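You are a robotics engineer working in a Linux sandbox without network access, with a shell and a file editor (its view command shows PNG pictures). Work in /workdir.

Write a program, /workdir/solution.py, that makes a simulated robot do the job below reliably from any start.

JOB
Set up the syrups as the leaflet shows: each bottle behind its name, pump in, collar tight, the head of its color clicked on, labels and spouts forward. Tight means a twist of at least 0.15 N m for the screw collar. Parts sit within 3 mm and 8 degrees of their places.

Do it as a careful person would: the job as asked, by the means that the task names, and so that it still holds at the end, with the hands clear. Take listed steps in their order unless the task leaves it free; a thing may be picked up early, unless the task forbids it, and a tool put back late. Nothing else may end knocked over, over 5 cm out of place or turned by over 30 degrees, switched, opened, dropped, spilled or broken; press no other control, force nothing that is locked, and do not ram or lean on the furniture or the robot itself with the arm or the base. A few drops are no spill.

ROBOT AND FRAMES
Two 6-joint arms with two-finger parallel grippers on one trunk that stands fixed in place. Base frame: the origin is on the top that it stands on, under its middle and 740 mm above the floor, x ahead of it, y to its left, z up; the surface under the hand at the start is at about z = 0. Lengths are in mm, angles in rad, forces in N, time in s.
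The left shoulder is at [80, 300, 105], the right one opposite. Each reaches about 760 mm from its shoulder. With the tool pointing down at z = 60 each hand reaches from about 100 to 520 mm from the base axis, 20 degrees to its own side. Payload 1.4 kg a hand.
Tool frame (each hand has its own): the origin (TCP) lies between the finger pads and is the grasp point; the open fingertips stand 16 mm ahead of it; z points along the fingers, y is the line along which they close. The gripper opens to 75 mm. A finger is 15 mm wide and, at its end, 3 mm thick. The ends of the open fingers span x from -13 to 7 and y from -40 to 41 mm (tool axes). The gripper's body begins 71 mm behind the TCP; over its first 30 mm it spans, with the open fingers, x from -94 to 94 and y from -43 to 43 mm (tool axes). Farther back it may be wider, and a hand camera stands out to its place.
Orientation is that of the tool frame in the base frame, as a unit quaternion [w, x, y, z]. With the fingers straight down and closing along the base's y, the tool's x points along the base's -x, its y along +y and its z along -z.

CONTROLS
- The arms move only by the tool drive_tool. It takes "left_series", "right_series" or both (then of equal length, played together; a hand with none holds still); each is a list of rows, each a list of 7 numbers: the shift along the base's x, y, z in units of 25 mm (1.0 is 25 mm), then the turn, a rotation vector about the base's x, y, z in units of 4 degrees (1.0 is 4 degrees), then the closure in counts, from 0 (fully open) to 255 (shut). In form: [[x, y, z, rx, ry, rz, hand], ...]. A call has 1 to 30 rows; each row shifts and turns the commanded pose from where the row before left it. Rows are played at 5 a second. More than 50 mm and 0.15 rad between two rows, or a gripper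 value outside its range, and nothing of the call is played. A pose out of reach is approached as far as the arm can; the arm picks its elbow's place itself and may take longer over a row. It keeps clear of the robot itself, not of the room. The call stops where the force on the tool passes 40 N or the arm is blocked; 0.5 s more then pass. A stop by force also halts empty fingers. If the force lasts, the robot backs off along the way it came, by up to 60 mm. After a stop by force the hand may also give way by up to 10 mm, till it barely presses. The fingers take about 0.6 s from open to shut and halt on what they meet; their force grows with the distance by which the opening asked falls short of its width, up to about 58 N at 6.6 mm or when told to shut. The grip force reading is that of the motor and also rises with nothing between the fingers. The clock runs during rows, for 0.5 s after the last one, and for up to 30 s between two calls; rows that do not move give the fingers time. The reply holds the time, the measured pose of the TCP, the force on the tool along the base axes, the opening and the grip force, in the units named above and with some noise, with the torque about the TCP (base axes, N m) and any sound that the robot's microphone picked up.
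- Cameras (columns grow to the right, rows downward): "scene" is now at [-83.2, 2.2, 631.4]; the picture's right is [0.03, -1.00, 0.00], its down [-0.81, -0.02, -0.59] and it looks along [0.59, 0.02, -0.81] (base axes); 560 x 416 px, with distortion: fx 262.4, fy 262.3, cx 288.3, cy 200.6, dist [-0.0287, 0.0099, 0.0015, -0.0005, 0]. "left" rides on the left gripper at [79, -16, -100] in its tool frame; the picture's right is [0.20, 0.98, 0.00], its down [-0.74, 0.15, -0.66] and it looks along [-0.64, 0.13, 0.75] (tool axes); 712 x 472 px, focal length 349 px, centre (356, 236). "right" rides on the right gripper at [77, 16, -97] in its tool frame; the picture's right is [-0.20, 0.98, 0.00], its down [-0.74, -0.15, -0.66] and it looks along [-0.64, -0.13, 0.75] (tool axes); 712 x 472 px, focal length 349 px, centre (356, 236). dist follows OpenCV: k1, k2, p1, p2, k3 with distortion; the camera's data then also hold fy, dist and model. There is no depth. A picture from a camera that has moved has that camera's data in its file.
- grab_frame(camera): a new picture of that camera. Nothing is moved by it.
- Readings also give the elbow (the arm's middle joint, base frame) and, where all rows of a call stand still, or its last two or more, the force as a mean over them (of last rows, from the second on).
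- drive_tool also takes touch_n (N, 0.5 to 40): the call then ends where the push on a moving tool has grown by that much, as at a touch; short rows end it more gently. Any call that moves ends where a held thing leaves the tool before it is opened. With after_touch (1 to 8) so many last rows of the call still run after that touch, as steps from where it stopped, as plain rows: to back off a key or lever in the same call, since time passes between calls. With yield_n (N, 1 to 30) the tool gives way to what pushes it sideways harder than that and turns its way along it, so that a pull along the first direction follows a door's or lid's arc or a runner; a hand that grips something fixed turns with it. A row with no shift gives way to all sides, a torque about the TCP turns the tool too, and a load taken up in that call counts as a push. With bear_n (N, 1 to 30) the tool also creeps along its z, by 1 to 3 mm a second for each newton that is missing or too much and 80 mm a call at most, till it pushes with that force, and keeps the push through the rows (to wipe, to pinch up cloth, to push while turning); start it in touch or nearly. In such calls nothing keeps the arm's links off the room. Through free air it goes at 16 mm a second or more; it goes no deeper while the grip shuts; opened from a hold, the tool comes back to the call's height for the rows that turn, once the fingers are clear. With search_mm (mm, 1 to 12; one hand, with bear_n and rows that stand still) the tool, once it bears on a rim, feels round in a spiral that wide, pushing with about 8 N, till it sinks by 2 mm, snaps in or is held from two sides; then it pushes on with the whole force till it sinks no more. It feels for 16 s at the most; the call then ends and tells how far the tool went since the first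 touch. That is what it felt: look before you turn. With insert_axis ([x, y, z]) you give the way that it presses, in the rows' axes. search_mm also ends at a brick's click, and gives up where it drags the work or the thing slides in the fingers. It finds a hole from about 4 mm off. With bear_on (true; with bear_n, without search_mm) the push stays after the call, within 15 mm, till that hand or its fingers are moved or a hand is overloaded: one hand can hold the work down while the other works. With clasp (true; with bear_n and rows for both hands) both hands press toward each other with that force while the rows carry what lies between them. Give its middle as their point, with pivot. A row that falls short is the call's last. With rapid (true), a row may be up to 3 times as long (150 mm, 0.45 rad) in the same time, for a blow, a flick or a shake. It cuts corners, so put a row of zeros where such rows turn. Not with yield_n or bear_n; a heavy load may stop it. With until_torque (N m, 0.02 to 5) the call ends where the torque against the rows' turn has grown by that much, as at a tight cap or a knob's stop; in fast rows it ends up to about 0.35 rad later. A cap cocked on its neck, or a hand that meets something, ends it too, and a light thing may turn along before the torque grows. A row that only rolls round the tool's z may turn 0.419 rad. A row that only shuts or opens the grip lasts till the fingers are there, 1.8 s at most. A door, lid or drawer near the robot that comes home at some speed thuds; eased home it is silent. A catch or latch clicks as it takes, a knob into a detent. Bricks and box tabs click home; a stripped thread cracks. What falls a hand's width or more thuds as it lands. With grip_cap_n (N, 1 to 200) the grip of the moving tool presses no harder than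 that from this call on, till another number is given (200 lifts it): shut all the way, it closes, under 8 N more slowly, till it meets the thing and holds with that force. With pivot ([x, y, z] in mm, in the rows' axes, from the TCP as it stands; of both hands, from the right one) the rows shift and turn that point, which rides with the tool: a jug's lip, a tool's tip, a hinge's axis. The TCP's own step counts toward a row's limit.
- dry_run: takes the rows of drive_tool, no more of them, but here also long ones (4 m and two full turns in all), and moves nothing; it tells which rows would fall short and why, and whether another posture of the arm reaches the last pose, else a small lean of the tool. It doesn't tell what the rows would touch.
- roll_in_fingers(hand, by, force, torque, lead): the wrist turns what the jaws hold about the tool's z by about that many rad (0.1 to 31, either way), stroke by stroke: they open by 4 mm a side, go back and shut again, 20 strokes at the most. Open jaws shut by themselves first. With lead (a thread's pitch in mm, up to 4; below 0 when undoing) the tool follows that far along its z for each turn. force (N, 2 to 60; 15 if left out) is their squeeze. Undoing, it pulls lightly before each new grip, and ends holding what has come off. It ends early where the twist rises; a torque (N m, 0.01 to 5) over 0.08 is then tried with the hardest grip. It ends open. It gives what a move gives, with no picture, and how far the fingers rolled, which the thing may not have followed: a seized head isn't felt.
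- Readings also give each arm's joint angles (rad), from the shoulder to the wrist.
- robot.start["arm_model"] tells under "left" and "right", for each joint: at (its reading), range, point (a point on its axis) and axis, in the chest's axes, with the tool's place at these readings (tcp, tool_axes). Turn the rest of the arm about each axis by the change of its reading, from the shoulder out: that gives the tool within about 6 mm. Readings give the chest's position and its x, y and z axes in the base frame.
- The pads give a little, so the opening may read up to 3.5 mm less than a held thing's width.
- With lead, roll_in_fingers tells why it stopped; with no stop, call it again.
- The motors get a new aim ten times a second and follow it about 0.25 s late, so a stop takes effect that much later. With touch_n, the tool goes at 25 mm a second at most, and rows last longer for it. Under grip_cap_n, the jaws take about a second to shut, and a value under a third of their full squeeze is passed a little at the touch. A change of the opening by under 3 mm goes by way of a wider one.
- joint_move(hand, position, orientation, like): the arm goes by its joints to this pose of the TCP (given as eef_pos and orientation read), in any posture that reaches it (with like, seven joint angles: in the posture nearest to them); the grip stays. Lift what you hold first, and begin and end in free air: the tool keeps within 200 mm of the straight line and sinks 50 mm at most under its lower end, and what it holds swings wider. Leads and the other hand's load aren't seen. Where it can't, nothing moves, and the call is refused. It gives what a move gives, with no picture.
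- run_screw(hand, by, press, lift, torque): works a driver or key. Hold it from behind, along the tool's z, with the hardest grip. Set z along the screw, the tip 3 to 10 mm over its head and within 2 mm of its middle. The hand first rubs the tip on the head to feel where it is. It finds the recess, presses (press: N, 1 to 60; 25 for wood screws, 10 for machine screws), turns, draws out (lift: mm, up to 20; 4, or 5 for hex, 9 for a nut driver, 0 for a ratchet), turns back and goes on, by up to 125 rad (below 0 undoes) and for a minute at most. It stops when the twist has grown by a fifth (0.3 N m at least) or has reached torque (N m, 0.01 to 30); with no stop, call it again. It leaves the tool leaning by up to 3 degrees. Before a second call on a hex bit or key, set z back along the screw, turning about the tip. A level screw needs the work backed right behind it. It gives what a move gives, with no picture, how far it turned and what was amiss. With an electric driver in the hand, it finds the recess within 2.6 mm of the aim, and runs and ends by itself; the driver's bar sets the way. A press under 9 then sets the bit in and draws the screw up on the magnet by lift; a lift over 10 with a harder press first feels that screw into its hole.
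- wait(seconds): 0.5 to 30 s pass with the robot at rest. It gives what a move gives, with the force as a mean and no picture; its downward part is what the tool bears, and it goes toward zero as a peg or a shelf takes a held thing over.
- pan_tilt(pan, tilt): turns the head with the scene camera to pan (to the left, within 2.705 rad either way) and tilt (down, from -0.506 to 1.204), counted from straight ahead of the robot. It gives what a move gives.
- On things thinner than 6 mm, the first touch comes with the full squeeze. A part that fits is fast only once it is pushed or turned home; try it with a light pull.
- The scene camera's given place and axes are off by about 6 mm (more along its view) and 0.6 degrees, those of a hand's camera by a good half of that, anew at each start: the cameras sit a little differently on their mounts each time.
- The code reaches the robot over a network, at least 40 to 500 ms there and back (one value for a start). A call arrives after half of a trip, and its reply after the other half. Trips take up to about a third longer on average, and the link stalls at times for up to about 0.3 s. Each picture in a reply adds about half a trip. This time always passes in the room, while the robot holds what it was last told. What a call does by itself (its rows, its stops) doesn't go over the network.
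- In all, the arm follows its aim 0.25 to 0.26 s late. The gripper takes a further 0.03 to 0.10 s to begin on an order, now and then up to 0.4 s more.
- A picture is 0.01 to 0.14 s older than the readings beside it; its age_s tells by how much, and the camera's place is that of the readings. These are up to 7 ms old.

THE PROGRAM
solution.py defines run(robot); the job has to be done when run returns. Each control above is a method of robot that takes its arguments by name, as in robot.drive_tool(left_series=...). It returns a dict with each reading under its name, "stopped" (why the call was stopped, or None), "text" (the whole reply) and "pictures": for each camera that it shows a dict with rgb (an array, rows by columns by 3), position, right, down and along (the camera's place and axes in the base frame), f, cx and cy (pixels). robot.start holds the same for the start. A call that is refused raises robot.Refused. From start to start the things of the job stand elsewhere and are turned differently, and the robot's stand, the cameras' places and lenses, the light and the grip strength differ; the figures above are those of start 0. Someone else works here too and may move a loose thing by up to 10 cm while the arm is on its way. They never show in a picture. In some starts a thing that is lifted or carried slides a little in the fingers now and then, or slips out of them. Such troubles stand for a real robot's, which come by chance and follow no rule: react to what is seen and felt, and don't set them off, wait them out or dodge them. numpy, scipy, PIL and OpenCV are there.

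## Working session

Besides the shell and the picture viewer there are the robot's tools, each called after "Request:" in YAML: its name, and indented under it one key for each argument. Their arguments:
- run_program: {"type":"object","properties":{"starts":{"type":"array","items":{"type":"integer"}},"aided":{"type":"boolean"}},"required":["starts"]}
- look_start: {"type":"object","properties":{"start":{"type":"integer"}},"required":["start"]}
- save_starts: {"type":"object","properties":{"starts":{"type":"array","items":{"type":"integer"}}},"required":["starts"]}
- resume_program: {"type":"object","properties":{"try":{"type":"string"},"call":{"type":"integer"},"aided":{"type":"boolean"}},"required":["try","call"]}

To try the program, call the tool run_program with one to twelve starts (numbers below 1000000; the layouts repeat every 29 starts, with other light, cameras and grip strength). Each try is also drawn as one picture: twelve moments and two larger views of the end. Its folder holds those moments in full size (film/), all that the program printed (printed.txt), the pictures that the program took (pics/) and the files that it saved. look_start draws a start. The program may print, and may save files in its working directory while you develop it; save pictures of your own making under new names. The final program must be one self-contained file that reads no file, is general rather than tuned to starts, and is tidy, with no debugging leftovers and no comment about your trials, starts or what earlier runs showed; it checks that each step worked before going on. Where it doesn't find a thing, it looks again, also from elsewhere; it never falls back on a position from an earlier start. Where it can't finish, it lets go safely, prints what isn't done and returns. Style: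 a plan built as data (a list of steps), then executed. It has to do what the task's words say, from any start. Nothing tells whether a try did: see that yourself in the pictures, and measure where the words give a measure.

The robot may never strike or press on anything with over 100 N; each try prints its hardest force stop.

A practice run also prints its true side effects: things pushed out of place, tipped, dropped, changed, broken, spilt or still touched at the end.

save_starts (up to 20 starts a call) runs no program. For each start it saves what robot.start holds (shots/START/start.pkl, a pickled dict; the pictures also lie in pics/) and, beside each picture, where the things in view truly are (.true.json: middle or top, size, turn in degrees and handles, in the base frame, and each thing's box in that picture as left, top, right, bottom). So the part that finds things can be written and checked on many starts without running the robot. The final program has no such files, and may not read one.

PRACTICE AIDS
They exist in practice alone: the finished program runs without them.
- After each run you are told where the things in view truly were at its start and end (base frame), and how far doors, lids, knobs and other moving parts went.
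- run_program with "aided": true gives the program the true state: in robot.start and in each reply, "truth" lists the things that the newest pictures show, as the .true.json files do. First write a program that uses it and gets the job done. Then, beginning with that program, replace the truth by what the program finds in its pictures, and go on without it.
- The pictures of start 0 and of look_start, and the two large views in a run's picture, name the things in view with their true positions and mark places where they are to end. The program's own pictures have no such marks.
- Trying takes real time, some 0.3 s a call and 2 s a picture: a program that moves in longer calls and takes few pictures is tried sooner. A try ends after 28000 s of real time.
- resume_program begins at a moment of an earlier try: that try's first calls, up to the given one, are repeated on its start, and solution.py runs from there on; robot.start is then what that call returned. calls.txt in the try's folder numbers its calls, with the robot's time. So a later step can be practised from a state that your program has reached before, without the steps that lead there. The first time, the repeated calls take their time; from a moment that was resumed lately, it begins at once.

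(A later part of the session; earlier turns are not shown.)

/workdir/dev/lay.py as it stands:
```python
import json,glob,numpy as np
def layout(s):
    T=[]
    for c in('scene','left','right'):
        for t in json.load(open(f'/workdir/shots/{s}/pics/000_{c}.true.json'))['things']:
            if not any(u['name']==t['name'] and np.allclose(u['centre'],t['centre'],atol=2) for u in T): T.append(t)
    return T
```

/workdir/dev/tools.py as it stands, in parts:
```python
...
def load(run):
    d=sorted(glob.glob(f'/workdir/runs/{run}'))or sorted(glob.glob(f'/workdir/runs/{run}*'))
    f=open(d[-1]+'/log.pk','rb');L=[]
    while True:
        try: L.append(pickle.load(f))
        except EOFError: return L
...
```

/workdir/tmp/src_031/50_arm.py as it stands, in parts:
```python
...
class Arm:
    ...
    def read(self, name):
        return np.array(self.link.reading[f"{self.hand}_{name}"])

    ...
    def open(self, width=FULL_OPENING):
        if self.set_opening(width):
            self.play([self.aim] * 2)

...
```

```bash
cd /workdir && grep -n "def room_to_twist" -B2 -A60 src/80_job.py; cat tmp/m6.py; ls; ls tries 2>/dev/null | tail -15
```

```text
105-
106-
107:def room_to_twist(world, bottle, collar):
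108-    """Move the small parts away that keep a hand from holding the bottle well. Gives the plan for the twist."""
109-    for count in range(5):
110-        plan = plan_twist(world, collar, -12)
111-        if plan and (plan[2] < -25 * DEG or count > 2):
112-            return plan
113-        loose = loose_parts(world)
114-        ideal = plan_twist(world, collar, -12, loose)
115-        if ideal is None:
116-            break
117-        if plan and plan[2] <= ideal[2]:
118-            return plan
119-        swept = np.vstack([world.other(ideal[0]).spheres(pose) for pose in visit(ideal[3])])
120-
121-        def distance(place):
122-            return sphere_distance(place.pose([(0, 0, 15), (-30, 0, 15)]), swept).min()
123-
124-        move_away(world, min(loose, key=distance), lambda site: distance(site) > 110)
125-    raise Failure(f"the hands cannot both get at the {bottle}")
126-
127-
128-def tighten_collar(world, flavour):
129-    bottle = racked(world, flavour, "collar")
130-    collar = world.part_of(bottle, "collar")
131-    empty_hands(world)
132-    world.review()
133-    twist_on_bottle(world, bottle, room_to_twist(world, bottle, collar), partial(screw_down, collar))
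134-    collar.local, bottle.sealed = standing(0, 0, COLLAR_TIGHT), True
135-    if height_over_seat(world, collar, [world.look(each) for each in world.arms]) > 3:
136-        raise Failure("the collar stopped short of its seat")
137-
138-
139-def click_on_head(world, flavour):
140-    bottle = racked(world, flavour, "collar")
141-    if not bottle.sealed:
142-        raise Failure(f"the collar of the {bottle} is not tight")
143-    add_part(world, bottle, "head", flavour)
144-
145-
146-def press_again(world, head):
147-    strains = grasp_strains(world, head, head.site, lifted=False)
148-    cost, a, hold = best_transfer("head", strains, strains)
149-    if cost == np.inf:
150-        raise Failure(f"no hand can press the {head} down")
151-    arm = world.arms[a]
152-    close_on(world, arm, head, hold)
153-    press_home(arm, arm.pose, arm.link.snaps)
154-    arm.line(arm.pose, 4)
155-    let_go(arm, head)
156-
157-
158-def face_spout(world, flavour):
159-    """Bring the spout in line with the label, and both to the front."""
160-    bottle = racked(world, flavour, "collar", "head")
161-    head = world.part_of(bottle, "head")
162-    for _ in range(6):
163-        label, _ = read_front(world, bottle, bottle, 60, 110)
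164-        spout, views = read_front(world, head, bottle, 165, 235)
165-        apart = wrap(label - spout)
166-        if height_over_seat(world, head, views) > 2.5:
167-            press_again(world, head)
import glob
exec(open('/workdir/dev/mock.py').read().split("if __name__")[0].replace("t=time.time();run(fake)","return fake;run(fake)"))
import os
def desc(p): return '%s h%.0f t%.0f'%(p.p.round(),wrap(bearing(p.R[:,1])-np.pi/2)/DEG,np.arccos(-p.R[2,2])/DEG)
if not os.path.exists('tmp/errs.pk'):
    E=[]
    for run in sorted(glob.glob('runs/030_start*')+glob.glob('runs/025_start*')):
        try: S=[r for n,k,r in load(run[5:]) if n=='state'][0]
        except Exception: continue
        n=int(run.split('start')[1])%29;rk=[t for t in S['things'] if t['kind']=='rack'][0]
        E.append(([a['errors'] for a in S['arms']],rk['local'][0][:2]-np.array(RK[n][0][:2])))
    pickle.dump(E,open('tmp/errs.pk','wb'))
E=pickle.load(open('tmp/errs.pk','rb'))
def build(n,e):
    fake=mock(n);w=World(fake)
    for a,x in zip(w.arms,e[0]): a.model.errors=x.copy()
    w.survey();rack=w.the('rack')
    for t in w.things:
        if t.host is None: t.pose=t.pose.shifted(np.r_[e[1],0])
    for i,b in enumerate(w.every('bottle')):
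        b.site=cup_site(rack,FLAVOURS.index(b.flavour))
        for kk in ('pump','collar'): w.every(kk)[i].site=seat_site(b,kk)
    return w
if __name__=='__main__':
    if sys.argv[1]=='0': print({n:tuple(np.round(np.array(RK[n][0][:2])/5)*5) for n in RK if RK[n][0][0]<350},len(E))
    for i in range(int(sys.argv[1]),len(E),2):
        w=build(11,E[i]);c=w.part_of(w.the('bottle','lavender'),'collar');p=plan_twist(w,c,-12,loose_parts(w))
        print(i,E[i][1].round(),(E[i][0][0][:6]/DEG).round(1),p and (p[0].hand,desc(p[1]),round(p[2]/DEG),desc(p[3]),(w.other(p[0]).model.motors_for(p[3])/DEG).round()),flush=True)
dev
pics
runs
shots
solution.py
src
start0
tmp
```

```bash
cd /workdir && cat dev/mock.py | head -80; python - <<'E'
import pickle
x=pickle.load(open('/workdir/tmp/errs.pk','rb'))
print(len(x), x[0])
E
ls runs | tail -30; nproc
```

```text
exec(open('/workdir/dev/tools.py').read());exec(open('/workdir/dev/lay.py').read())
import traceback
RK={**pickle.load(open('/workdir/tmp/rk0.pkl','rb')),**pickle.load(open('/workdir/tmp/rk1.pkl','rb'))}
class Fake:
    class Refused(Exception): pass
    def __init__(s,n):
        s.start=pickle.load(open(f'/workdir/shots/{n}/start.pkl','rb'));s.pose={h:read_pose(s.start,h) for h in('left','right')};s.w={h:75. for h in s.pose};s.t=0;s.calls=0;s.pics=0;s.rows=0
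    def reply(s):
        r=dict(clock=s.t,text='',stopped=None)
        for h,p in s.pose.items():
            x,y,z,w=Rotation.from_matrix(p.R).as_quat();r[h+'_eef_pos']=p.p;r[h+'_orientation']=[w,x,y,z];r[h+'_gripper_width']=s.w[h];r[h+'_ft_torque']=[0,0,.1];r[h+'_force']=[0,0,0]
        return r
    def drive_tool(s,**k):
        s.calls+=1
        for h in s.pose:
            for row in k.get(h+'_series',[]):
                d=np.array(row[:6])*ROW_UNITS
                if norm(d[:3])>50 or norm(d[3:])>.15: raise RuntimeError(f'row too long {d}')
                s.pose[h]=s.pose[h].nudged(d);s.w[h]=max(75*(1-row[6]/255),s.w[h]-20 if row[6]==255 and 'grip_cap_n' in k and row is k[h+'_series'][0] else s.w[h] if row[6]==255 else 0);s.t+=.2;s.rows+=1
        s.t+=.8
        return s.reply()
    def wait(s,seconds): s.t+=seconds;return s.reply()
def setup(world,n):
    T=layout(n)
    def add(kind,shape,p,yaw,fl=''):
        t=Thing(kind,shape,fl);t.pose=standing(p[0],p[1],0,yaw);world.things.append(t);return t
    rp,ry,lp,ly=RK[n]
    r=add('rack',rack_shape(FLAVOURS),rp,ry*DEG if abs(ry)>.5 else ry);r.names=FLAVOURS
    add('leaflet',leaflet_shape,lp,ly*DEG if abs(ly)>.5 else ly)
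    P=[t for t in T if t['name']=='syrup pump'];st=add('stand',stand_shape,np.mean([t['centre'] for t in P],0),(P[0]['yaw']+90)*DEG)
    assert len(P)==4
    for h in range(4): t=Thing('pump',pump_shape);t.site=hole_site(st,h);world.things.append(t)
    H=[t for t in T if 'head' in t['name']];assert len(H)==4
    for f,t in zip(FLAVOURS,H): y=(t['yaw']+90)*DEG;add('head',head_shape(f),t['centre']+14*toward(y),y,f)
    for t in T:
        if 'collar' in t['name']: add('collar',collar_shape,t['centre'],0)
        for f in FLAVOURS:
            if f in t['name'] and 'head' not in t['name']: add('bottle',bottle_shape(f),t['centre'],(t['yaw']+90)*DEG,f)
    while len(world.every('collar'))<4:
        c=Thing('collar',collar_shape);c.pose=standing(250,-330);add('collar',collar_shape,free_spots(world,c)[0].pose.p,0)
    world.unseen=[box((world.the('leaflet').pose.p[0]+200,1200),(-900,900),(0,900))]
    for a in world.arms: world.open_views[a]=a.model.view(world.link.robot.start['pictures'][a.hand],75)
attempt0=attempt
def attempt(*a):
    t=attempt0(*a)
    if t and not isinstance(t,Failure): traceback.print_exception(t,file=sys.stdout)
    return t
def mock(n,verbose=True):
    fake=Fake(n)
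    def survey(w):
        for a in w.arms: fake.pose[a.hand]=w.high_pose(a,*REST)
        w.link.reading=fake.reply()
        for a in w.arms: a.take_reading_as_order()
        w.unseen=[];setup(w,n);fake.world=w
    def look(w,*a): fake.pics+=1
    World.survey=survey;World.look=World.overview=look;World.take_stock=lambda *a:[];World.follow_nudges=lambda *a:None;World.find_front=lambda *a:0;World.sighted=lambda *a:None
    g=globals()
    def lower(arm,thing,goal): arm.line(goal@thing.local.inverse(),4);return 0
    def screw(collar,arm,first,stroke):
        swing(arm,first.swung(stroke,collar.pose.p),collar.pose.p);swing(arm,first,collar.pose.p)
        print('      twist',arm.hand,'tilt %.0f'%(np.arccos(-first.R[2,2])/DEG),'from %.0f'%(wrap(bearing(first.R[:,1])-np.pi/2)/DEG),'stroke %.0f'%(stroke/DEG),'| hold',desc(fake.world.other(arm).pose))
    def desc(p): return '%s head %.0f tilt %.0f'%(p.p.round(),wrap(bearing(p.R[:,1])-np.pi/2)/DEG,np.arccos(-p.R[2,2])/DEG)
    if 'take0' not in g: g['take0']=take;g['let_go0']=let_go;g['aim0']=World.aim_camera
    def take_(w,a,t,h): print('      take',t,a.hand,desc(t.pose@h));take0(w,a,t,h)
    def let_go_(a,w): print('      leave',a.hand,desc(a.pose),'room %.0f'%(joint_room(a.q)/DEG));let_go0(a,w)
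    def aim(w,a,marks,s,liked,*r):
        ok=aim0(w,a,marks,s,liked,*r);c=a.pose@a.model.mount();d=marks.mean(0)-c.p
        print('      aim',a.hand,ok,'dist %.0f off %.0f elev %.0f'%(norm(d),abs(wrap(bearing(d)-np.array(liked))).min()/DEG,np.arcsin(-d[2]/norm(d))/DEG));return ok
    World.aim_camera=aim
    if 'route0' not in g: g['route0']=Space.route
    cnt=[0]
    def route(s,a,b,e):
        t=time.time();r=route0(s,a,b,e)
        if e>200 and (r is None or time.time()-t>2):
            cnt[0]+=1;who=[f.name for f in traceback.extract_stack()][-5:-1]
            print('      ROUTE',n,cnt[0],s.model.hand,r is not None,'%.1fs'%(time.time()-t),who,desc(s.model.tool(a)),'->',desc(s.model.tool(b)))
            pickle.dump((s,a,b,who),open(f'/workdir/tmp/routes/{n}_{cnt[0]}.pk','wb'))
        return r
    Space.route=route
    g.update(confirm=lambda w,t,v:t.pose,measure_hold=lambda *a:None,measure_site=lambda w,s,v:s.pose,lower=lower,press_home=lambda *a:True,holds=lambda *a:True,height_over_seat=lambda *a:0,screw_down=screw,take=take_,let_go=let_go_,TRIES=2)
10 [array([ 1.32332177e-02,  7.26208416e-03,  3.79589358e-03,  2.44886116e-03,
        3.74718397e-02, -5.32174387e-03, -3.87339939e+00,  6.50563782e+00,
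        3.97351938e-02,  2.44266214e-03, -1.73232673e-02,  5.88214007e-07,
        2.13007655e+00, -9.38064448e-01,  3.96450961e+00,  3.18809065e-03,
       -1.64443485e-03, -9.79666308e-04]), array([-1.21872231e-02,  2.35428528e-03, -9.94250211e-03,  5.27065660e-02,
       -3.78897761e-02,  4.57458895e-02,  7.12284629e+00,  3.12002896e-01,
       -1.03191011e+00, -5.00463539e-03, -3.56654867e-03, -5.41915022e-07,
        7.95527012e-01, -2.00941864e+00,  2.17588353e+00, -3.38207375e-03,
        1.05643456e-03,  2.08064808e-03])]
028_start299
028_start302
028_start305
028_start306
028_start309
028_start310
029_start19
029_start7
030_start351
030_start354
030_start355
030_start356
030_start357
030_start360
030_start363
030_start364
030_start368
030_start369
030_start370
031_start580
031_start584
031_start586
031_start590
031_start591
031_start596
031_start599
031_start603
031_start604
031_start606
031_start607
2
```

```bash
cd /workdir && cat src/45_space.py; sed -n 1,140p src/70_handling.py
```

```text
# ------------------------------------------------------------------ solids

@dataclass(frozen=True)
class Block:
    """A prism about its middle: half its sizes, and the radius of its upright edges."""
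    pose: Pose
    half: np.ndarray
    rounding: float = 0.0

    def placed(self, pose):
        return Block(pose @ self.pose, self.half, self.rounding)


def box(x, y, z):
    low, high = np.array([x, y, z], float).T
    return Block(Pose((low + high) / 2), (high - low) / 2)


def drum(radius, low, high, x=0.0, y=0.0):
    return Block(Pose(vec(x, y, (low + high) / 2)), vec(radius, radius, (high - low) / 2), radius)


def outline_spheres(blocks):
    """Small spheres (x, y, z, radius) spread over the blocks' sides."""
    ring = np.array([toward(a) for a in np.arange(6) * np.pi / 3])
    points = np.vstack([block.pose(ring * block.half + z * UP) for block in blocks
                        for z in np.linspace(-1, 1, int(block.half[2] / 11) + 2) * block.half[2]])
    return np.column_stack([points, np.full(len(points), 2.0)])


class Solids:
    """Blocks, packed for many questions at once."""

    def __init__(self, blocks):
        self.middles = np.array([b.pose.p for b in blocks], np.float32)
        self.axes = np.array([b.pose.R.T for b in blocks], np.float32)
        self.halves = np.array([b.half for b in blocks], np.float32).T[..., None]
        self.roundings = np.array([b.rounding for b in blocks], np.float32)[:, None]

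    def _local(self, points):
        """The points in each block's frame, by axis, block and point."""
        return np.moveaxis(self.axes @ (np.asarray(points, np.float32).T - self.middles[..., None]), 1, 0)

    def distance(self, points):
        """From each point to the nearest solid; below zero inside."""
        x, y, z = abs(self._local(points)) - self.halves

        def outside(a, b):
            return np.sqrt(np.maximum(a, 0) ** 2 + np.maximum(b, 0) ** 2) + np.minimum(np.maximum(a, b), 0)

        return outside(outside(x + self.roundings, y + self.roundings) - self.roundings, z).min(0)

    def hide(self, view, points):
        """Which points lie in a block or behind a block or an arm, as a view shows them."""
        eye = view.camera.p
        start = self._local(eye[None])
        ray = self._local(points) - start
        ray[abs(ray) < 1e-4] = 1e-4
        middle, half = -start / ray, self.halves / abs(ray)
        enter, leave = np.maximum((middle - half).max(0), 0), np.minimum((middle + half).min(0), 1)
        closest = np.clip(-(start[:2] * ray[:2]).sum(0) / (ray[:2] ** 2).sum(0), enter, leave)
        in_drum = ((start[:2] + closest * ray[:2]) ** 2).sum(0) < self.roundings ** 2
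        hidden = ((enter < leave) & (in_drum | (self.roundings == 0))).any(0)
        ray, centres = points - eye, view.arms[:, :3] - eye
        along, lengths = centres @ ray.T, norm(ray) ** 2
        closest = np.clip(along / lengths, 0, 1)
        apart = norm(centres)[:, None] ** 2 - 2 * closest * along + closest ** 2 * lengths
        return hidden | (apart < (view.arms[:, 3:] + 2) ** 2).any(0)


def sphere_distance(points, spheres):
    return (cdist(points, spheres[:, :3]) - spheres[:, 3]).min(1)


# Spheres (x, y, z, radius) in the tool frame; a finger's y counts from its inner face.
FINGER_SPHERES = np.array([
    (3, 1.5, 13, 3), (-4, 1.5, 13, 3), (2, 2, 4, 4), (-9, 2, 4, 4),
    (1, 3, -6, 5), (-9, 3, -6, 5), (-19, 2, -6, 5), (-1, 5, -18, 7), (-14, 4, -18, 7), (-28, 3, -18, 7),
    (-3, 9, -33, 10), (-20, 7, -33, 10), (-38, 5, -33, 10),
    (-6, 13, -52, 14), (-30, 12, -52, 14), (-55, 10, -52, 14), (-74, 10, -63, 13)])
PALM_SPHERES = np.array([(x, y, -74, 16) for x in (-7, -31, -55, -79) for y in (-35, -12, 12, 35)]
                        + [(-44, 0, z, 35) for z in (-105, -135, -170)]
                        + [(0, 0, -122, 15), (28, 0, -119, 15), (56, 0, -114, 19)], float)
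FINGERTIPS = 8          # the first spheres of a body, which may come close to the table
UPPER_ARM_SPHERES = 5   # its last ones


def body_spheres(model, q, opening):
    """The true pose of the tool, and spheres that hold the whole arm."""
    tool, (_, shoulder, elbow, wrist, hand, _), axes = chain(np.zeros(3), q + model.errors[:6])
    finger = FINGER_SPHERES + (0, opening / 2, 0, 0)
    on_tool = np.vstack([np.stack([finger, finger * (1, -1, 1, 1)], 1).reshape(-1, 4), PALM_SPHERES,
                         np.r_[model.mount()((0, 0, -12)), 22]])
    rise = elbow + FOREARM_RISE * unit(np.cross(wrist - elbow, axes[2]))
    links = ([(hand - 52 * axes[4], 40), (wrist, 46), ((wrist + hand) / 2 - 38 * axes[4], 42)]
             + [(wrist + t * (rise - wrist), 38 + 8 * t) for t in (0.2, 0.4, 0.6, 0.8, 0.95)] + [(elbow, 62)]
             + [(shoulder + t * (elbow - shoulder), 42) for t in (0, 0.2, 0.4, 0.6, 0.8)])
    foot = model.foot()
    centres = foot(np.vstack([tool(on_tool[:, :3]), [centre for centre, _ in links]]))
    return foot @ tool, np.column_stack([centres, np.r_[on_tool[:, 3], [r for _, r in links]]])


HAND_SPHERES = 2 * len(FINGER_SPHERES) + len(PALM_SPHERES) + 1
JOINT_TRAVEL = vec(420, 420, 380, 240, 190, 110)    # about how far a joint moves the hand, mm a radian
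FLIGHT_MARGIN = 20.0
# How far the robot's own control keeps the other arm from each sphere of a body.
# Anything may come close to the camera and the upper arm.
ARM_BERTHS = np.r_[np.zeros(HAND_SPHERES - 7), 10, 20, 25, [np.nan] * 4, [25] * 3, [33] * 5, 40, [np.nan] * 5]


def arm_gaps(body, others):
    """The clearance of each sphere of an arm from the other one; either may be given in several postures."""
    berths = np.nan_to_num(np.maximum(np.resize(ARM_BERTHS, (len(body), 1)), np.resize(ARM_BERTHS, len(others))))
    return (cdist(body[:, :3], others[:, :3]) - others[:, 3] - berths).min(1) - body[:, 3]


def joint_distance(q, other):
    return norm((q - other) * JOINT_TRAVEL)


def leaned_to_reach(model, pose, room=4 * DEG):
    """The pose with its fingers leaned away from the shoulder just enough to be in reach."""
    axis = unit(np.cross(pose.p - model.base, UP))
    for lean in np.arange(0, 75, 4) * DEG:
        leaned = pose.nudged(np.r_[0, 0, 0, lean * axis])
        if joint_room(model.motors_for(leaned)) > room:
            return leaned
    return None


class Space:
    """The room that an arm has among solids and the other arm's spheres.

    load: the blocks that it holds, in its tool frame."""

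    def __init__(self, model, solids, others, opening, load=(), most_lean=np.pi):
        self.model, self.solids, self.others, self.opening = model, solids, others, opening
        self.load = outline_spheres(load) if load else np.zeros((0, 4))
        self.load_up = load[0].pose.R[:, 2] if load else UP
        self.most_lean = most_lean
        # The farther a part lies from the fingers, the less well its place is known.
        self.berths = np.repeat([0, 3, 8, 6, 0], [2 * len(FINGER_SPHERES), len(PALM_SPHERES), 1, 11, len(self.load)])

    def gaps(self, q):
        """The clearance of each sphere of the arm and its load, then from each snag, and from upsetting the load."""
        tool, body = body_spheres(self.model, q, self.opening)
        load, upper_arm = np.c_[tool(self.load[:, :3]), self.load[:, 3]], body[-UPPER_ARM_SPHERES:]
        moving = np.r_[:len(body) - UPPER_ARM_SPHERES, -2, -1]
        spheres, carried = np.vstack([body[moving], load]), np.r_[-len(load):HAND_SPHERES]
        gaps = self.solids.distance(spheres[:, :3]) - self.berths
        gaps[FINGERTIPS:] = np.minimum(gaps, spheres[:, 2])[FINGERTIPS:]
        gaps[carried] = np.minimum(gaps[carried], sphere_distance(spheres[carried, :3], upper_arm))
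        apart = np.r_[arm_gaps(body, self.others)[moving], sphere_distance(load[:, :3], self.others)]
        upset = (tool.R @ self.load_up)[2] < np.cos(self.most_lean) - 1e-6
        return np.r_[np.minimum(gaps - spheres[:, 3], apart), joint_distance(q, self.model.snags) / 5,
                     -1e3 if upset else 1e3]

    def strain(self, poses, least_gap=0.0, least_room=3.5 * DEG):
        """A cost that grows as poses near a solid, a joint's end or a snag; infinite where they meet one."""
        room, gaps, snags = np.pi, 1e3, 1e3
        for pose in poses:
            q = self.model.motors_for(pose)
            room = min(room, joint_room(q))
            if room < least_room:
                return np.inf
            gaps, snags = np.minimum(gaps, self.gaps(q)), np.minimum(snags, joint_distance(q, self.model.snags))
            if gaps.min() < least_gap:
                return np.inf
        return np.sqrt(np.exp(-gaps / 4).sum()) + 2 * np.exp(-room / (5 * DEG)) + 4 * np.exp(-snags / 90).sum()

    def _waypoint(self, start, goal, near, random):
        """A posture to try for a route: round a given one, or above and behind the straight way."""
        size, local = random.choice([0.3, 0.6, 1.2]), random.random() < 0.5
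        if local and self.most_lean == np.pi:
            q = near + size * random.normal(0, 110, 6) / JOINT_TRAVEL
            return q if joint_room(q) > 3 * DEG else None
        share = np.clip(random.uniform(-0.3, 1.3), 0, 1)
        pose = self.model.tool(near if local else start + share * (goal - start))
        back = unit((self.model.base - pose.p) * (1, 1, 0)) * random.uniform(-20, 150)
        shift = back + np.r_[random.normal(0, 45, 2), random.uniform(-30, 190)]
        pose = leaned_to_reach(self.model, pose.nudged(size * np.r_[shift, 0, 0, random.normal(0, 0.4)]), 3 * DEG)
        return None if pose is None else self.model.motors_for(pose)

    def route(self, start, goal, effort):
        """Closely spaced joint angles from start to goal that keep clear of everything; or None.

        A tree of free paths grows from each end until the two meet, effort times at the most."""
        ends = [(q, self.gaps(q) - 1.5) for q in (start, goal)]

        def advance(a, b):
            """The points of a straight way up to the first hindrance, and whether there was none."""
            points, done, slack, length = [], 0.0, 0.0, joint_distance(a, b)
            while done < length:
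                done = min(done + 14 + 0.6 * slack, length)
                q = a + (b - a) * done / length
                needed = np.min([gaps + 0.006 * margin * joint_distance(q, end) for end, gaps in ends], 0)
                slack = (self.gaps(q) - np.minimum(needed, margin)).min()
                if slack < 0:
                    return points, False
                points.append(q)
            return points, True

        def grow(tree, target):
            path = tree[joint_distance(np.array([path[-1] for path in tree]), target).argmin()]
            points, arrived = advance(path[-1], target)
            tree += [path + points[:count] for count in range(len(points), 0, -2)]
            return path + points, arrived

        random, trees = np.random.default_rng(0), ([[start]], [[goal]])
        for count in range(effort):
            margin, side = np.interp(count, (150, 600), (FLIGHT_MARGIN, 9)), count % 2
            near = trees[side][random.integers(len(trees[side]))][-1]
            target = self._waypoint(start, goal, near, random) if count else start
            if target is not None:
                mine = grow(trees[side], target)[0]
                theirs, met = grow(trees[1 - side], mine[-1])
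                if met:
                    break
        else:
            return None
        path = (mine + theirs[::-1])[::1 - 2 * side]
        for _ in range(40 * bool(count)):
            first, last = np.sort(random.integers(len(path), size=2))
            points, arrived = advance(path[first], path[last])
            if arrived:
                path[first + 1:last + 1] = points
        return np.vstack([np.linspace(a, b, int(joint_distance(a, b) / 14) + 2)[1:] for a, b in zip(path, path[1:])])


# --------------------------------------------------------- choosing grasps

@dataclass(frozen=True)
class Grip:
    height: float       # of the TCP over the thing's foot
    width: float        # what the fingers read when they hold it
    tilts: range        # degrees
    depth: float        # how far the thing sinks into or over its host
    touch: float        # the push (N) at which it counts as having landed
    watched: tuple      # the heights over the table that have to be in sight as it goes in


@dataclass(frozen=True)
class Pinch:
    """How a thing is taken when it lies toppled."""
    heights: tuple      # over its foot, the best one first
    width: float
    tilt: float         # the best one against its axis, in degrees


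GRIPS = {"bottle": Grip(142, 26.0, range(12, 72, 7), 28, 3.5, (40, 160)),
         "pump": Grip(146, 12.5, range(42, 80, 6), 126, 2.0, (85, 260)),
         "collar": Grip(22, 34.0, range(-9, 50, 8), 51, 2.5, (110, 245)),
         "head": Grip(22, 24.0, range(-9, 50, 8), 12, 2.5, (165, 250))}
PINCHES = {"bottle": Pinch((82, 72, 62), 2 * BOTTLE_RADIUS, 62), "pump": Pinch((143, 108, 98, 60), 12.5, 66),
           "collar": Pinch((10,), 34.0, 6), "head": Pinch((5, 3, 1), 24.0, 6)}
HEADINGS = wrap(np.arange(0, 360, 10) * DEG)
FINGER_GAP, APPROACH, HOVER, OVERSHOOT = 23.0, 55.0, 10.0, 14.0
GRIP_FORCE = 45.0
STEM_SLIP = 23.0
LOW_TILTS, TABLE_BERTH = np.arange(-40, 51, 5) * DEG, 13.0
FINGERTIP_CORNERS = np.array(FINGER_PIECES[0], float)


def free_height(thing, host):
    """How high over its place a thing is free to move sideways."""
    return HOVER + (GRIPS[thing.kind].depth if host else 12)


def release_opening(arm, thing):
    return min(max(GRIPS[thing.kind].width, arm.opening) + FINGER_GAP, FULL_OPENING)


def grasp(kind, heading, tilt):
    """A tool pose in a thing's frame that has the thing in the middle of the pads."""
    return tool_pose(GRIPS[kind].height * UP - 3 * np.cos(tilt * DEG) * toward(heading), heading, tilt * DEG)


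def visit(tool, rise=0.0):
    """The poses that a hand passes as it comes to a grasp along its fingers and lifts from there."""
    lifts = np.linspace(rise + OVERSHOOT, 0, int(rise / 45) + 2)[:-1] if rise else ()
    return [tool] + [tool.shifted(z * UP) for z in lifts] + [backed(tool, d) for d in (APPROACH, APPROACH / 2)]


def grasp_strains(world, thing, site, lifted=True):
    """How hard it is to take or leave a thing at a site, by arm, tilt and heading."""
    grip = GRIPS[thing.kind]
    solids = world.solids([thing], thing.blocks(site.pose))
    strains = np.full((2, len(grip.tilts), len(HEADINGS)), np.inf)
    for a, arm in enumerate(world.arms):
        space = world.workspace(arm, solids, grip.width + FINGER_GAP)
        for (t, tilt), (h, heading) in itertools.product(enumerate(grip.tilts), enumerate(HEADINGS)):
            across_spout = abs(np.sin(heading)) * (thing.kind == "head")
            if across_spout < 0.7:
                poses = visit(site.pose @ grasp(thing.kind, heading, tilt), lifted * free_height(thing, site.host))
                strains[a, t, h] = space.strain(poses) + abs(tilt - 15) / 100 + 0.3 * across_spout
        strains[a] += ramp(-arm.side * site.pose.p[1], 0, 300)
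    return strains


def low_strain(arm, space, poses):
    """The strain of poses that begin close to the table, which the palm and the camera have to clear well."""
    strain = space.strain(poses)
    if strain < np.inf and (arm.spheres(poses[0])[2 * len(FINGER_SPHERES):] @ (0, 0, 1, -1)).min() < TABLE_BERTH:
        return np.inf
    return strain


def best_pinch(world, thing, pose):
    """The cost of the best way to take a thing that lies toppled in a pose, and its arm and hold."""
    pinch, options = PINCHES[thing.kind], []
    across = pose.R[:, 0] if thing.kind == "head" else np.cross(pose.R[:, 2], UP)
    headings = bearing(across) + vec(-90, 90) * DEG if norm(across) > 0.5 else HEADINGS[::2]
    for arm in world.arms:
        space = world.workspace(arm, world.solids([thing], thing.blocks(pose)), pinch.width + FINGER_GAP)
        for height, heading, tilt in itertools.product(pinch.heights, headings, LOW_TILTS):
            tool = tool_pose(pose(height * UP), heading, tilt) @ Pose(vec(1, 0, -6))
            tool = backed(tool, max(3.5 - tool(FINGERTIP_CORNERS)[:, 2].min(), 0) / np.cos(tilt))
            hold = pose.inverse() @ tool
            cost = abs(wrap(tilt_against(hold) - pinch.tilt * DEG)) / (12 * DEG) + (pinch.heights[0] - height) / 4
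            options.append((cost + low_strain(arm, space, visit(tool, free_height(thing, None))), arm, hold))
    return min(options, key=lambda option: option[0])


def best_release(world, arm, thing):
    """The tool pose for leaving a held thing on free table, as upright as can be; a long one flat unless it stands.

    What may not come to stand is left so that a next grasp does better."""
    space = world.workspace(arm, world.solids([thing]), release_opening(arm, thing), thing.blocks(thing.local))
    lowest, against = np.vstack([space.load[:, :3], FINGERTIP_CORNERS]), tilt_against(thing.local.inverse())
    flat = against - np.sign(against) * LYING * DEG
    ideal = flat if thing.kind == "pump" or thing.long and not 0 < against < 77 * DEG else against

    def landing(point, heading, tilt):
        tool = tool_pose(point, heading, tilt)
        return tool.shifted((3 - tool(lowest)[:, 2].min()) * UP)

    best, least, count = None, np.inf, 0
    spots = [spot for spot in free_spots(world, thing) if norm(spot.pose.p) > 220]
    for spot, heading in itertools.product(spots[:80:2], HEADINGS[::3]):
        for tilt in sorted([ideal, *LOW_TILTS], key=lambda tilt: abs(tilt - ideal))[:8]:
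            tool = landing(spot.pose.p, heading, tilt)
            fall, poses = tool(space.load[:, :3])[:, 2].min(), [tool, tool.shifted(30 * UP), backed(tool, APPROACH)]
            far = norm(spot.pose.p - thing.pose.p) / 600 + ramp(norm(spot.pose.p - arm.model.base), 450, 600) * 2
            cost = abs(tilt - ideal) / (8 * DEG) + fall / 4 + far + low_strain(arm, space, poses)
            if cost < least and abs(tilt - against) > 22 * DEG:
                lying = landing(spot.pose.p, heading, flat) @ thing.local
                cost, count = cost + min(best_pinch(world, thing, lying)[0], 20), count + 1
            if cost < least:
                best, least = tool, cost
            if cost < np.inf:
                break
        if count == 60:
            break
    return best


def turn_cost(kind, angle):
    """What it costs to leave a thing turned by an angle from how it should stand."""
    off = abs(wrap(angle))
    return np.where(off < 0.01, 0, {"head": np.inf, "bottle": 0.5 + 0.3 * off}.get(kind, 0))


def best_transfer(kind, takes, leaves):
    """The cost of the best grasp that suits two sites, and its arm, tilt and heading."""
    costs = takes[..., None] + leaves[..., None, :] + turn_cost(kind, HEADINGS - HEADINGS[:, None])
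    a, t, h, _ = np.unravel_index(costs.argmin(), costs.shape)
    return costs.min(), a, grasp(kind, HEADINGS[h], GRIPS[kind].tilts[t])
```

```bash
cd /workdir && sed -i "s#tmp/errs.pk#tmp/errs6.pk#g" tmp/m6.py && python - <<'E'
exec(open('/workdir/tmp/m6.py').read().split("if __name__=='__main__'")[0])
print(len(E))
E
(timeout 200 python tmp/m6.py 0 > tmp/o0.txt 2>&1 &) ; timeout 200 python tmp/m6.py 1 > tmp/o1.txt 2>&1; sleep 2; cat tmp/o0.txt tmp/o1.txt; cat runs/031_start591/printed.txt
```

```text
23
{0: (np.float64(335.0), np.float64(10.0)), 2: (np.float64(335.0), np.float64(60.0)), 4: (np.float64(280.0), np.float64(60.0)), 6: (np.float64(280.0), np.float64(-45.0)), 12: (np.float64(285.0), np.float64(15.0)), 20: (np.float64(280.0), np.float64(-40.0)), 24: (np.float64(335.0), np.float64(-40.0)), 5: (np.float64(330.0), np.float64(-45.0)), 11: (np.float64(280.0), np.float64(-150.0)), 17: (np.float64(325.0), np.float64(-85.0)), 19: (np.float64(330.0), np.float64(-40.0)), 23: (np.float64(330.0), np.float64(-35.0))} 23
0 [-15.   3.] [-0.1  0.3 -0.3  1.1 -1.   1.5] None
2 [3. 9.] [ 1.1  0.1 -0.1 -2.5  1.8  3.6] ('right', '[ 282. -262.  182.] h40 t39', -30, '[ 282. -260.  117.] h-16 t95', array([-84.,  54.,  79., -54., -68.,   7.]))
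4 [-13.  11.] [-0.3  0.7 -0.4 -2.2 -2.4  0.2] None
6 [-8.  1.] [-0.4 -0.1 -0.5 -1.2 -0.4 -0. ] None
8 [ -4. -11.] [-0.3  0.6 -0.8  1.4 -0.5 -2. ] None
10 [ 0. 10.] [-0.2  0.2 -1.   0.2 -0.9  1.9] None
12 [16.  4.] [ 0.2  0.5 -0.7  0.1  0.1  0.2] ('right', '[ 294. -268.  182.] h40 t31', -30, '[ 294. -265.  117.] h-16 t95', array([-82.,  53.,  81., -55., -66.,   9.]))
14 [  9. -12.] [ 0.6  0.3 -0.3  0.1  1.9 -0.5] None
16 [11. -1.] [ 0.1  0.4 -0.3  1.   1.3 -0.4] ('right', '[ 290. -273.  182.] h50 t39', -30, '[ 290. -270.  117.] h-16 t95', array([-84.,  53.,  80., -56., -68.,  10.]))
18 [-3.  4.] [ 0.4  0.6 -0.5  0.2  0.1  0.6] ('right', '[ 275. -267.  182.] h40 t31', -30, '[ 275. -265.  117.] h-16 t95', array([-84.,  52.,  82., -57., -68.,   9.]))
20 [-3.  5.] [-0.2  0.9 -0.2 -0.8 -1.1  0.3] ('right', '[ 275. -266.  182.] h40 t31', -30, '[ 275. -264.  117.] h-16 t95', array([-83.,  53.,  80., -54., -66.,   8.]))
22 [-14.   1.] [ 0.9  0.4  0.2  0.2  2.2 -0.2] None
1 [-6.  6.] [-0.5  0.6 -0.1 -0.3 -1.4  0.5] None
3 [-8. -2.] [ 0.4 -0.4 -0.3  2.1  2.4 -4.6] None
5 [10. -8.] [-0.  -0.4 -0.7 -3.9  0.6 -4.6] ('right', '[ 288. -280.  182.] h40 t39', -20, '[ 288. -278.  117.] h-16 t90', array([-81.,  54.,  72., -33., -66.,   5.]))
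7 [-1. -9.] [ 0.2  0.5 -0.4  3.7 -0.1 -1. ] None
9 [ 4. -4.] [ 0.5 -0.3 -0.1  1.5  0.3  4. ] ('right', '[ 282. -276.  182.] h40 t39', -20, '[ 282. -274.  117.] h-16 t90', array([-84.,  51.,  78., -40., -68.,  -5.]))
11 [-5.  5.] [ 0.4 -0.1 -0.6  1.2  0.2 -0.1] ('right', '[ 273. -267.  182.] h40 t31', -30, '[ 273. -265.  117.] h-16 t95', array([-84.,  53.,  81., -59., -67.,  12.]))
13 [-5.  8.] [-0.1  0.2 -0.1  1.4 -0.7  0.7] ('right', '[ 273. -263.  182.] h40 t31', -30, '[ 273. -261.  117.] h-16 t95', array([-84.,  53.,  82., -58., -67.,  10.]))
15 [6. 9.] [ 0.7 -0.  -0.6  0.3  1.8  1.9] ('right', '[ 285. -263.  182.] h40 t31', -30, '[ 285. -260.  117.] h-16 t95', array([-84.,  53.,  81., -57., -69.,   9.]))
17 [-7. -5.] [-0.3  0.  -0.7  1.2  0.1  2.8] None
19 [ 8. 10.] [-0.4  0.3 -0.3 -0.7 -2.2  3.5] ('right', '[ 287. -261.  182.] h40 t31', -30, '[ 287. -259.  117.] h-16 t95', array([-82.,  53.,  82., -55., -63.,   6.]))
21 [-25.  -7.] [-0.7  0.  -0.2 -2.4 -2.3 -3.2] None
Done: move cornered parts into the open.
Done: stand the lavender bottle behind its name.
Done: stand the mint bottle behind its name.
Done: stand the raspberry bottle behind its name.
Done: stand the lemon bottle behind its name.
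Done: turn the lavender label forward.
Done: turn the mint label forward.
Done: turn the raspberry label forward.
Done: turn the lemon label forward.
Done: put a pump into the lavender bottle.
Done: put a pump into the mint bottle.
Done: put a pump into the raspberry bottle.
Done: put a pump into the lemon bottle.
Done: slip a collar over the lavender pump.
Done: slip a collar over the mint pump.
Done: slip a collar over the raspberry pump.
The collar has been moved.
Could not slip a collar over the lemon pump: things have been moved.
Done: slip a collar over the lemon pump.
Could not screw the lavender collar tight: the hands cannot both get at the lavender bottle.
Done: screw the mint collar tight.
Done: screw the raspberry collar tight.
Done: screw the lemon collar tight.
Could not screw the lavender collar tight: the hands cannot both get at the lavender bottle.
Could not screw the lavender collar tight: the hands cannot both get at the lavender bottle.
Could not screw the lavender collar tight: the hands cannot both get at the lavender bottle.
Could not screw the lavender collar tight: the hands cannot both get at the lavender bottle.
Done: bring the lavender label back to the front.
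Done: bring the mint label back to the front.
Done: bring the raspberry label back to the front.
Done: bring the lemon label back to the front.
Could not click the lavender head on: the collar of the lavender bottle is not tight.
Could not click the mint head on: the right arm was stopped: it cannot reach a pose.
Done: click the raspberry head on.
Done: click the lemon head on.
Could not click the lavender head on: the collar of the lavender bottle is not tight.
Done: click the mint head on.
Could not click the lavender head on: the collar of the lavender bottle is not tight.
Could not click the lavender head on: the collar of the lavender bottle is not tight.
Could not click the lavender head on: the collar of the lavender bottle is not tight.
Could not see that the lavender spout and label face forward: the lavender bottle has no head.
Done: see that the mint spout and label face forward.
Done: see that the raspberry spout and label face forward.
Done: see that the lemon spout and label face forward.
Could not see that the lavender spout and label face forward: the lavender bottle has no head.
Could not see that the lavender spout and label face forward: the lavender bottle has no head.
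Could not see that the lavender spout and label face forward: the lavender bottle has no head.
Could not see that the lavender spout and label face forward: the lavender bottle has no head.
Not done: screw the lavender collar tight.
Not done: click the lavender head on.
Not done: see that the lavender spout and label face forward.
```

```bash
cd /workdir && cat src/80_job.py; sed -n 490,530p src/70_handling.py
```

```text
# ----------------------------------------------------------------- the job

ROUGHLY, CLOSELY, WELL_ENOUGH = 12 * DEG, 3 * DEG, 5 * DEG     # how far a front may be off
TRIES = 5


def racked(world, flavour, *parts):
    """The bottle of a flavour, provided that it stands in its cup and has the parts named."""
    bottle = world.the("bottle", flavour)
    if bottle.host is not world.the("rack"):
        raise Failure(f"the {bottle} is not in its cup")
    for kind in parts:
        if not world.part_of(bottle, kind):
            raise Failure(f"the {bottle} has no {kind}")
    return bottle


def read_front(world, thing, bottle, low, high):
    """Look at a bottle between two heights, from ever other sides, until a thing's front is plain.

    Gives how far that is from facing forward, and the views."""
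    empty_hands(world)
    views, front, expected = [], bottle.host.pose.yaw, thing.pose.yaw
    marks = column_marks(bottle.pose.p, low, high, BOTTLE_RADIUS)
    for count, angle in enumerate((38, 60, 15)):
        for arm in world.arms:
            if count:
                world.park(world.other(arm))
            if world.aim_camera(arm, marks, world.with_riders(bottle), [front - arm.side * angle * DEG]):
                views.append(world.look(arm))
        confirm(world, bottle, views[-2:])
        doubt, off = world.find_front(thing, views), wrap(thing.pose.yaw - front)
        surprising = not count and abs(wrap(thing.pose.yaw - expected)) > 30 * DEG
        if doubt < 6 * DEG + 0.4 * abs(off) and not surprising:
            return off, views
    raise Failure(f"the front of the {thing} does not show")


def height_over_seat(world, part, views):
    """How much higher on its bottle a part shows than it should."""
    bottle = part.host
    seen = world.sighted([part], views, (2, 2, 4, 0, 0, 4))
    if seen is None:
        raise Missing(part)
    below = world.part_of(bottle, "collar") if part.kind == "head" else bottle
    base = world.sighted([below], views, (2, 2, 1.5, 0, 0, 0)) or below.pose
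    return (seen.p - part.pose.p)[2] - (base.p - below.pose.p)[2]


def add_part(world, bottle, kind, flavour=""):
    if not world.part_of(bottle, kind):
        loose = [thing for thing in world.every(kind)
                 if thing.flavour == flavour and thing.host not in world.every("bottle")]
        if not loose:
            raise Failure(f"no {kind} was found for the {bottle}")
        bring(world, loose, seat_site(bottle, kind))
        height_over_seat(world, world.part_of(bottle, kind), [world.look(arm) for arm in world.arms])


def free_cornered_parts(world):
    """Move into the open what would be hard to get at once the rack is full."""
    rack, later = world.the("rack"), copy(world)
    later.things = [thing for thing in world.things if thing.kind not in ("bottle", "pump")]
    later.fixed = world.fixed + [block.placed(cup_site(rack, slot).pose) for slot in range(4)
                                 for block in BLOCKS["bottle"] + [drum(COLLAR_RADIUS, 0, HEAD_SEAT)]]

    def grasps(thing, site):
        return np.isfinite(grasp_strains(later, thing, site)).sum()

    empty_hands(world)
    for thing in loose_parts(world):
        if grasps(thing, thing.site) < 4:
            move_away(world, thing, lambda site: norm(site.pose.p - rack.pose.p) > 260 and grasps(thing, site) > 40)


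def stand_bottle(world, flavour):
    bottle, rack = world.the("bottle", flavour), world.the("rack")
    cup = cup_site(rack, rack.names.index(flavour))
    if bottle.host is not rack or norm(bottle.pose.p - cup.pose.p) > 20:
        bring(world, [bottle], cup)
    confirm(world, bottle, [world.look(arm) for arm in world.arms])


def turn_bottle(world, bottle, angle):
    turned = turn(world, world.part_of(bottle, "collar") or bottle, angle)
    bottle.pose = bottle.pose.swung(turned, bottle.pose.p)


def face_label(world, flavour, limit):
    bottle = racked(world, flavour)
    for count in range(6):
        off, _ = read_front(world, bottle, bottle, 60, 110)
        if abs(off) < max(limit, WELL_ENOUGH * (count > 2)):
            return
        turn_bottle(world, bottle, -off)
    raise Failure("the label does not come to face forward")


def insert_pump(world, flavour):
    add_part(world, racked(world, flavour), "pump")


def slip_on_collar(world, flavour):
    add_part(world, racked(world, flavour, "pump"), "collar")


def room_to_twist(world, bottle, collar):
    """Move the small parts away that keep a hand from holding the bottle well. Gives the plan for the twist."""
    for count in range(5):
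        plan = plan_twist(world, collar, -12)
        if plan and (plan[2] < -25 * DEG or count > 2):
            return plan
        loose = loose_parts(world)
        ideal = plan_twist(world, collar, -12, loose)
        if ideal is None:
            break
        if plan and plan[2] <= ideal[2]:
            return plan
        swept = np.vstack([world.other(ideal[0]).spheres(pose) for pose in visit(ideal[3])])

        def distance(place):
            return sphere_distance(place.pose([(0, 0, 15), (-30, 0, 15)]), swept).min()

        move_away(world, min(loose, key=distance), lambda site: distance(site) > 110)
    raise Failure(f"the hands cannot both get at the {bottle}")


def tighten_collar(world, flavour):
    bottle = racked(world, flavour, "collar")
    collar = world.part_of(bottle, "collar")
    empty_hands(world)
    world.review()
    twist_on_bottle(world, bottle, room_to_twist(world, bottle, collar), partial(screw_down, collar))
    collar.local, bottle.sealed = standing(0, 0, COLLAR_TIGHT), True
    if height_over_seat(world, collar, [world.look(each) for each in world.arms]) > 3:
        raise Failure("the collar stopped short of its seat")


def click_on_head(world, flavour):
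    bottle = racked(world, flavour, "collar")
    if not bottle.sealed:
        raise Failure(f"the collar of the {bottle} is not tight")
    add_part(world, bottle, "head", flavour)


def press_again(world, head):
    strains = grasp_strains(world, head, head.site, lifted=False)
    cost, a, hold = best_transfer("head", strains, strains)
    if cost == np.inf:
        raise Failure(f"no hand can press the {head} down")
    arm = world.arms[a]
    close_on(world, arm, head, hold)
    press_home(arm, arm.pose, arm.link.snaps)
    arm.line(arm.pose, 4)
    let_go(arm, head)


def face_spout(world, flavour):
    """Bring the spout in line with the label, and both to the front."""
    bottle = racked(world, flavour, "collar", "head")
    head = world.part_of(bottle, "head")
    for _ in range(6):
        label, _ = read_front(world, bottle, bottle, 60, 110)
        spout, views = read_front(world, head, bottle, 165, 235)
        apart = wrap(label - spout)
        if height_over_seat(world, head, views) > 2.5:
            press_again(world, head)
        elif max(abs(label), abs(spout)) < WELL_ENOUGH:
            return
        elif abs(apart) < 1.4 * WELL_ENOUGH:
            turn_bottle(world, bottle, apart / 2 - label)
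        elif plan := plan_twist(world, head, steps_for(apart)):
            twist_on_bottle(world, bottle, plan, partial(swivel, head, apart))
        else:
            head.pose = head.pose.swung(turn(world, head, apart / 2 - label), head.pose.p)
    raise Failure("the head does not come to sit right")


@dataclass
class Step:
    stage: int          # the steps of one stage may be taken in any order
    text: str
    action: callable
    tries: int = 0
    needed: bool = True


STAGES = (("stand the {} bottle behind its name", stand_bottle),
          ("turn the {} label forward", partial(face_label, limit=ROUGHLY)),
          ("put a pump into the {} bottle", insert_pump),
          ("slip a collar over the {} pump", slip_on_collar),
          ("screw the {} collar tight", tighten_collar),
          ("bring the {} label back to the front", partial(face_label, limit=CLOSELY)),
          ("click the {} head on", click_on_head),
          ("see that the {} spout and label face forward", face_spout))


def make_plan():
    return [Step(0, "move cornered parts into the open", free_cornered_parts, needed=False)] + [
        Step(stage, text.format(flavour), partial(action, flavour=flavour))
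        for stage, (text, action) in enumerate(STAGES, 1) for flavour in reversed(FLAVOURS)]


def draw_back(world, arm):
    """Take a hand off what it may touch: upward if it holds something, else back along its fingers."""
    space, held = world.space(arm), world.part_of(arm)
    way, options = UP if held else -arm.pose.R[:, 2], []
    for distance in range(0, 160 if held else 70, 10):
        pose = arm.pose.shifted(distance * way)
        options.append((space.strain([pose], -99, 0) + 0.005 * distance, pose))
        if options[-1][0] > (np.inf if held else 2 * options[0][0] + 1):
            break
    best = min(options, key=lambda option: option[0])
    if best is not options[0]:
        arm.line(best[1], 10)


def recover(world, trouble):
    """After a failed step: open the empty hands, draw both back, and find what has gone missing."""
    missing = [trouble.thing] if isinstance(trouble, Missing) else []
    world.link.call("wait", seconds=1.0)
    for arm in world.arms:
        held = world.part_of(arm)
        if held and arm.opening < 3:
            held.hand_to(None)
            held.pose = standing(*held.pose.p, held.pose.yaw)
            missing.append(held)
        if not world.part_of(arm):
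            arm.model.load = 0.0
            if arm.closure == 255:
                arm.open(np.clip(arm.opening + 18, 45, FULL_OPENING))
    for arm in sorted(world.arms, key=lambda arm: -arm.pose.p[2]):
        attempt(draw_back, world, arm)
    for thing in missing + [part for part in loose_parts(world) if part.moves > 1 and part not in missing]:
        world.hunt(thing)


def execute(world, plan):
    """Take the steps in turn, a failed one again later in its stage. Gives those left undone."""
    undone = []
    while plan:
        step = plan.pop(0)
        step.tries += 1
        trouble = attempt(step.action, world)
        if trouble is None:
            print(f"Done: {step.text}.")
            continue
        print(f"Could not {step.text}: {trouble}.")
        mishap = attempt(recover, world, trouble)
        if mishap:
            print(f"Could not recover: {mishap}.")
        if step.tries == TRIES:
            undone.append(step)
        else:
            holding = any(world.part_of(arm) for arm in world.arms)
            plan.insert(0 if holding else sum(later.stage == step.stage for later in plan), step)
    return undone


def clear_hands(world):
    for arm in sorted(world.arms, key=lambda arm: world.part_of(arm) is None):
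        for way_out in (set_aside, lay_down):
            trouble = world.part_of(arm) and attempt(way_out, world, arm)
            if trouble:
                attempt(recover, world, trouble)
        attempt(world.park, arm)


def run(robot):
    world, plan = World(robot), make_plan()
    trouble = attempt(world.survey)
    if trouble:
        print(f"Could not survey the table: {trouble}.")
    undone = [step for step in (plan if trouble else execute(world, plan)) if step.needed]
    clear_hands(world)
    for step in undone:
        print(f"Not done: {step.text}.")
    if not undone:
        print("All four syrups are set up.")
    """In strains by (..., heading): the cheapest run of headings, each step of it being worth something.

    Gives its cost, the index of its first heading, and its signed number of steps."""
    worst, best = strains, (np.inf, None, 0)
    for count in range(1, abs(steps) + 1):
        signed = count * np.sign(steps)
        worst = np.maximum(worst, np.roll(strains, -signed, -1))
        cost = worst.min() - worth * count + 3 * max(wanted - count, 0)
        if cost < best[0]:
            best = cost, np.unravel_index(worst.argmin(), worst.shape), signed
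    return best


def swing(arm, goal, axis, opening=None, **options):
    """Turn the hand about an upright line to a goal, after setting its fingers to an opening."""
    aim = arm.aim
    angle = wrap(bearing(goal.R[:, 1]) - bearing(aim.R[:, 1]))
    rest = aim.gap_to(goal.swung(-angle, axis))
    rows = paced([aim.nudged(t * rest).swung(t * angle, axis) for t in np.linspace(0, 1, 21)], 12)
    pause = 2 * (opening is not None and arm.set_opening(opening))
    arm.play([aim] * pause + rows + rows[-1:], **options)


def turn(world, thing, angle):
    """Turn a thing where it stands, as far toward an angle as one grasp allows. Gives how far."""
    strains = grasp_strains(world, thing, thing.site, lifted=False)
    cost, index, steps = best_sweep(strains, steps_for(angle), 0.25)
    if cost == np.inf:
        raise Failure(f"no hand can turn the {thing}")
    arm, grip = world.arms[index[0]], GRIPS[thing.kind]
    close_on(world, arm, thing, grasp(thing.kind, HEADINGS[index[2]], grip.tilts[index[1]]))
    start, axis = arm.pose, thing.pose.p
    angle = np.clip(angle, -abs(steps) * 10 * DEG, abs(steps) * 10 * DEG)
    world.make_room(arm, [pose for t in (0.3, 0.6, 1) for pose in visit(start.swung(t * angle, axis))], 15)
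    swing(arm, arm.aim.swung(angle, axis), axis)
    arm.settle(start.swung(angle, axis), 2.0, tries=2)
    let_go(arm, thing)
    return angle


def plan_twist(world, part, steps, without=()):
```

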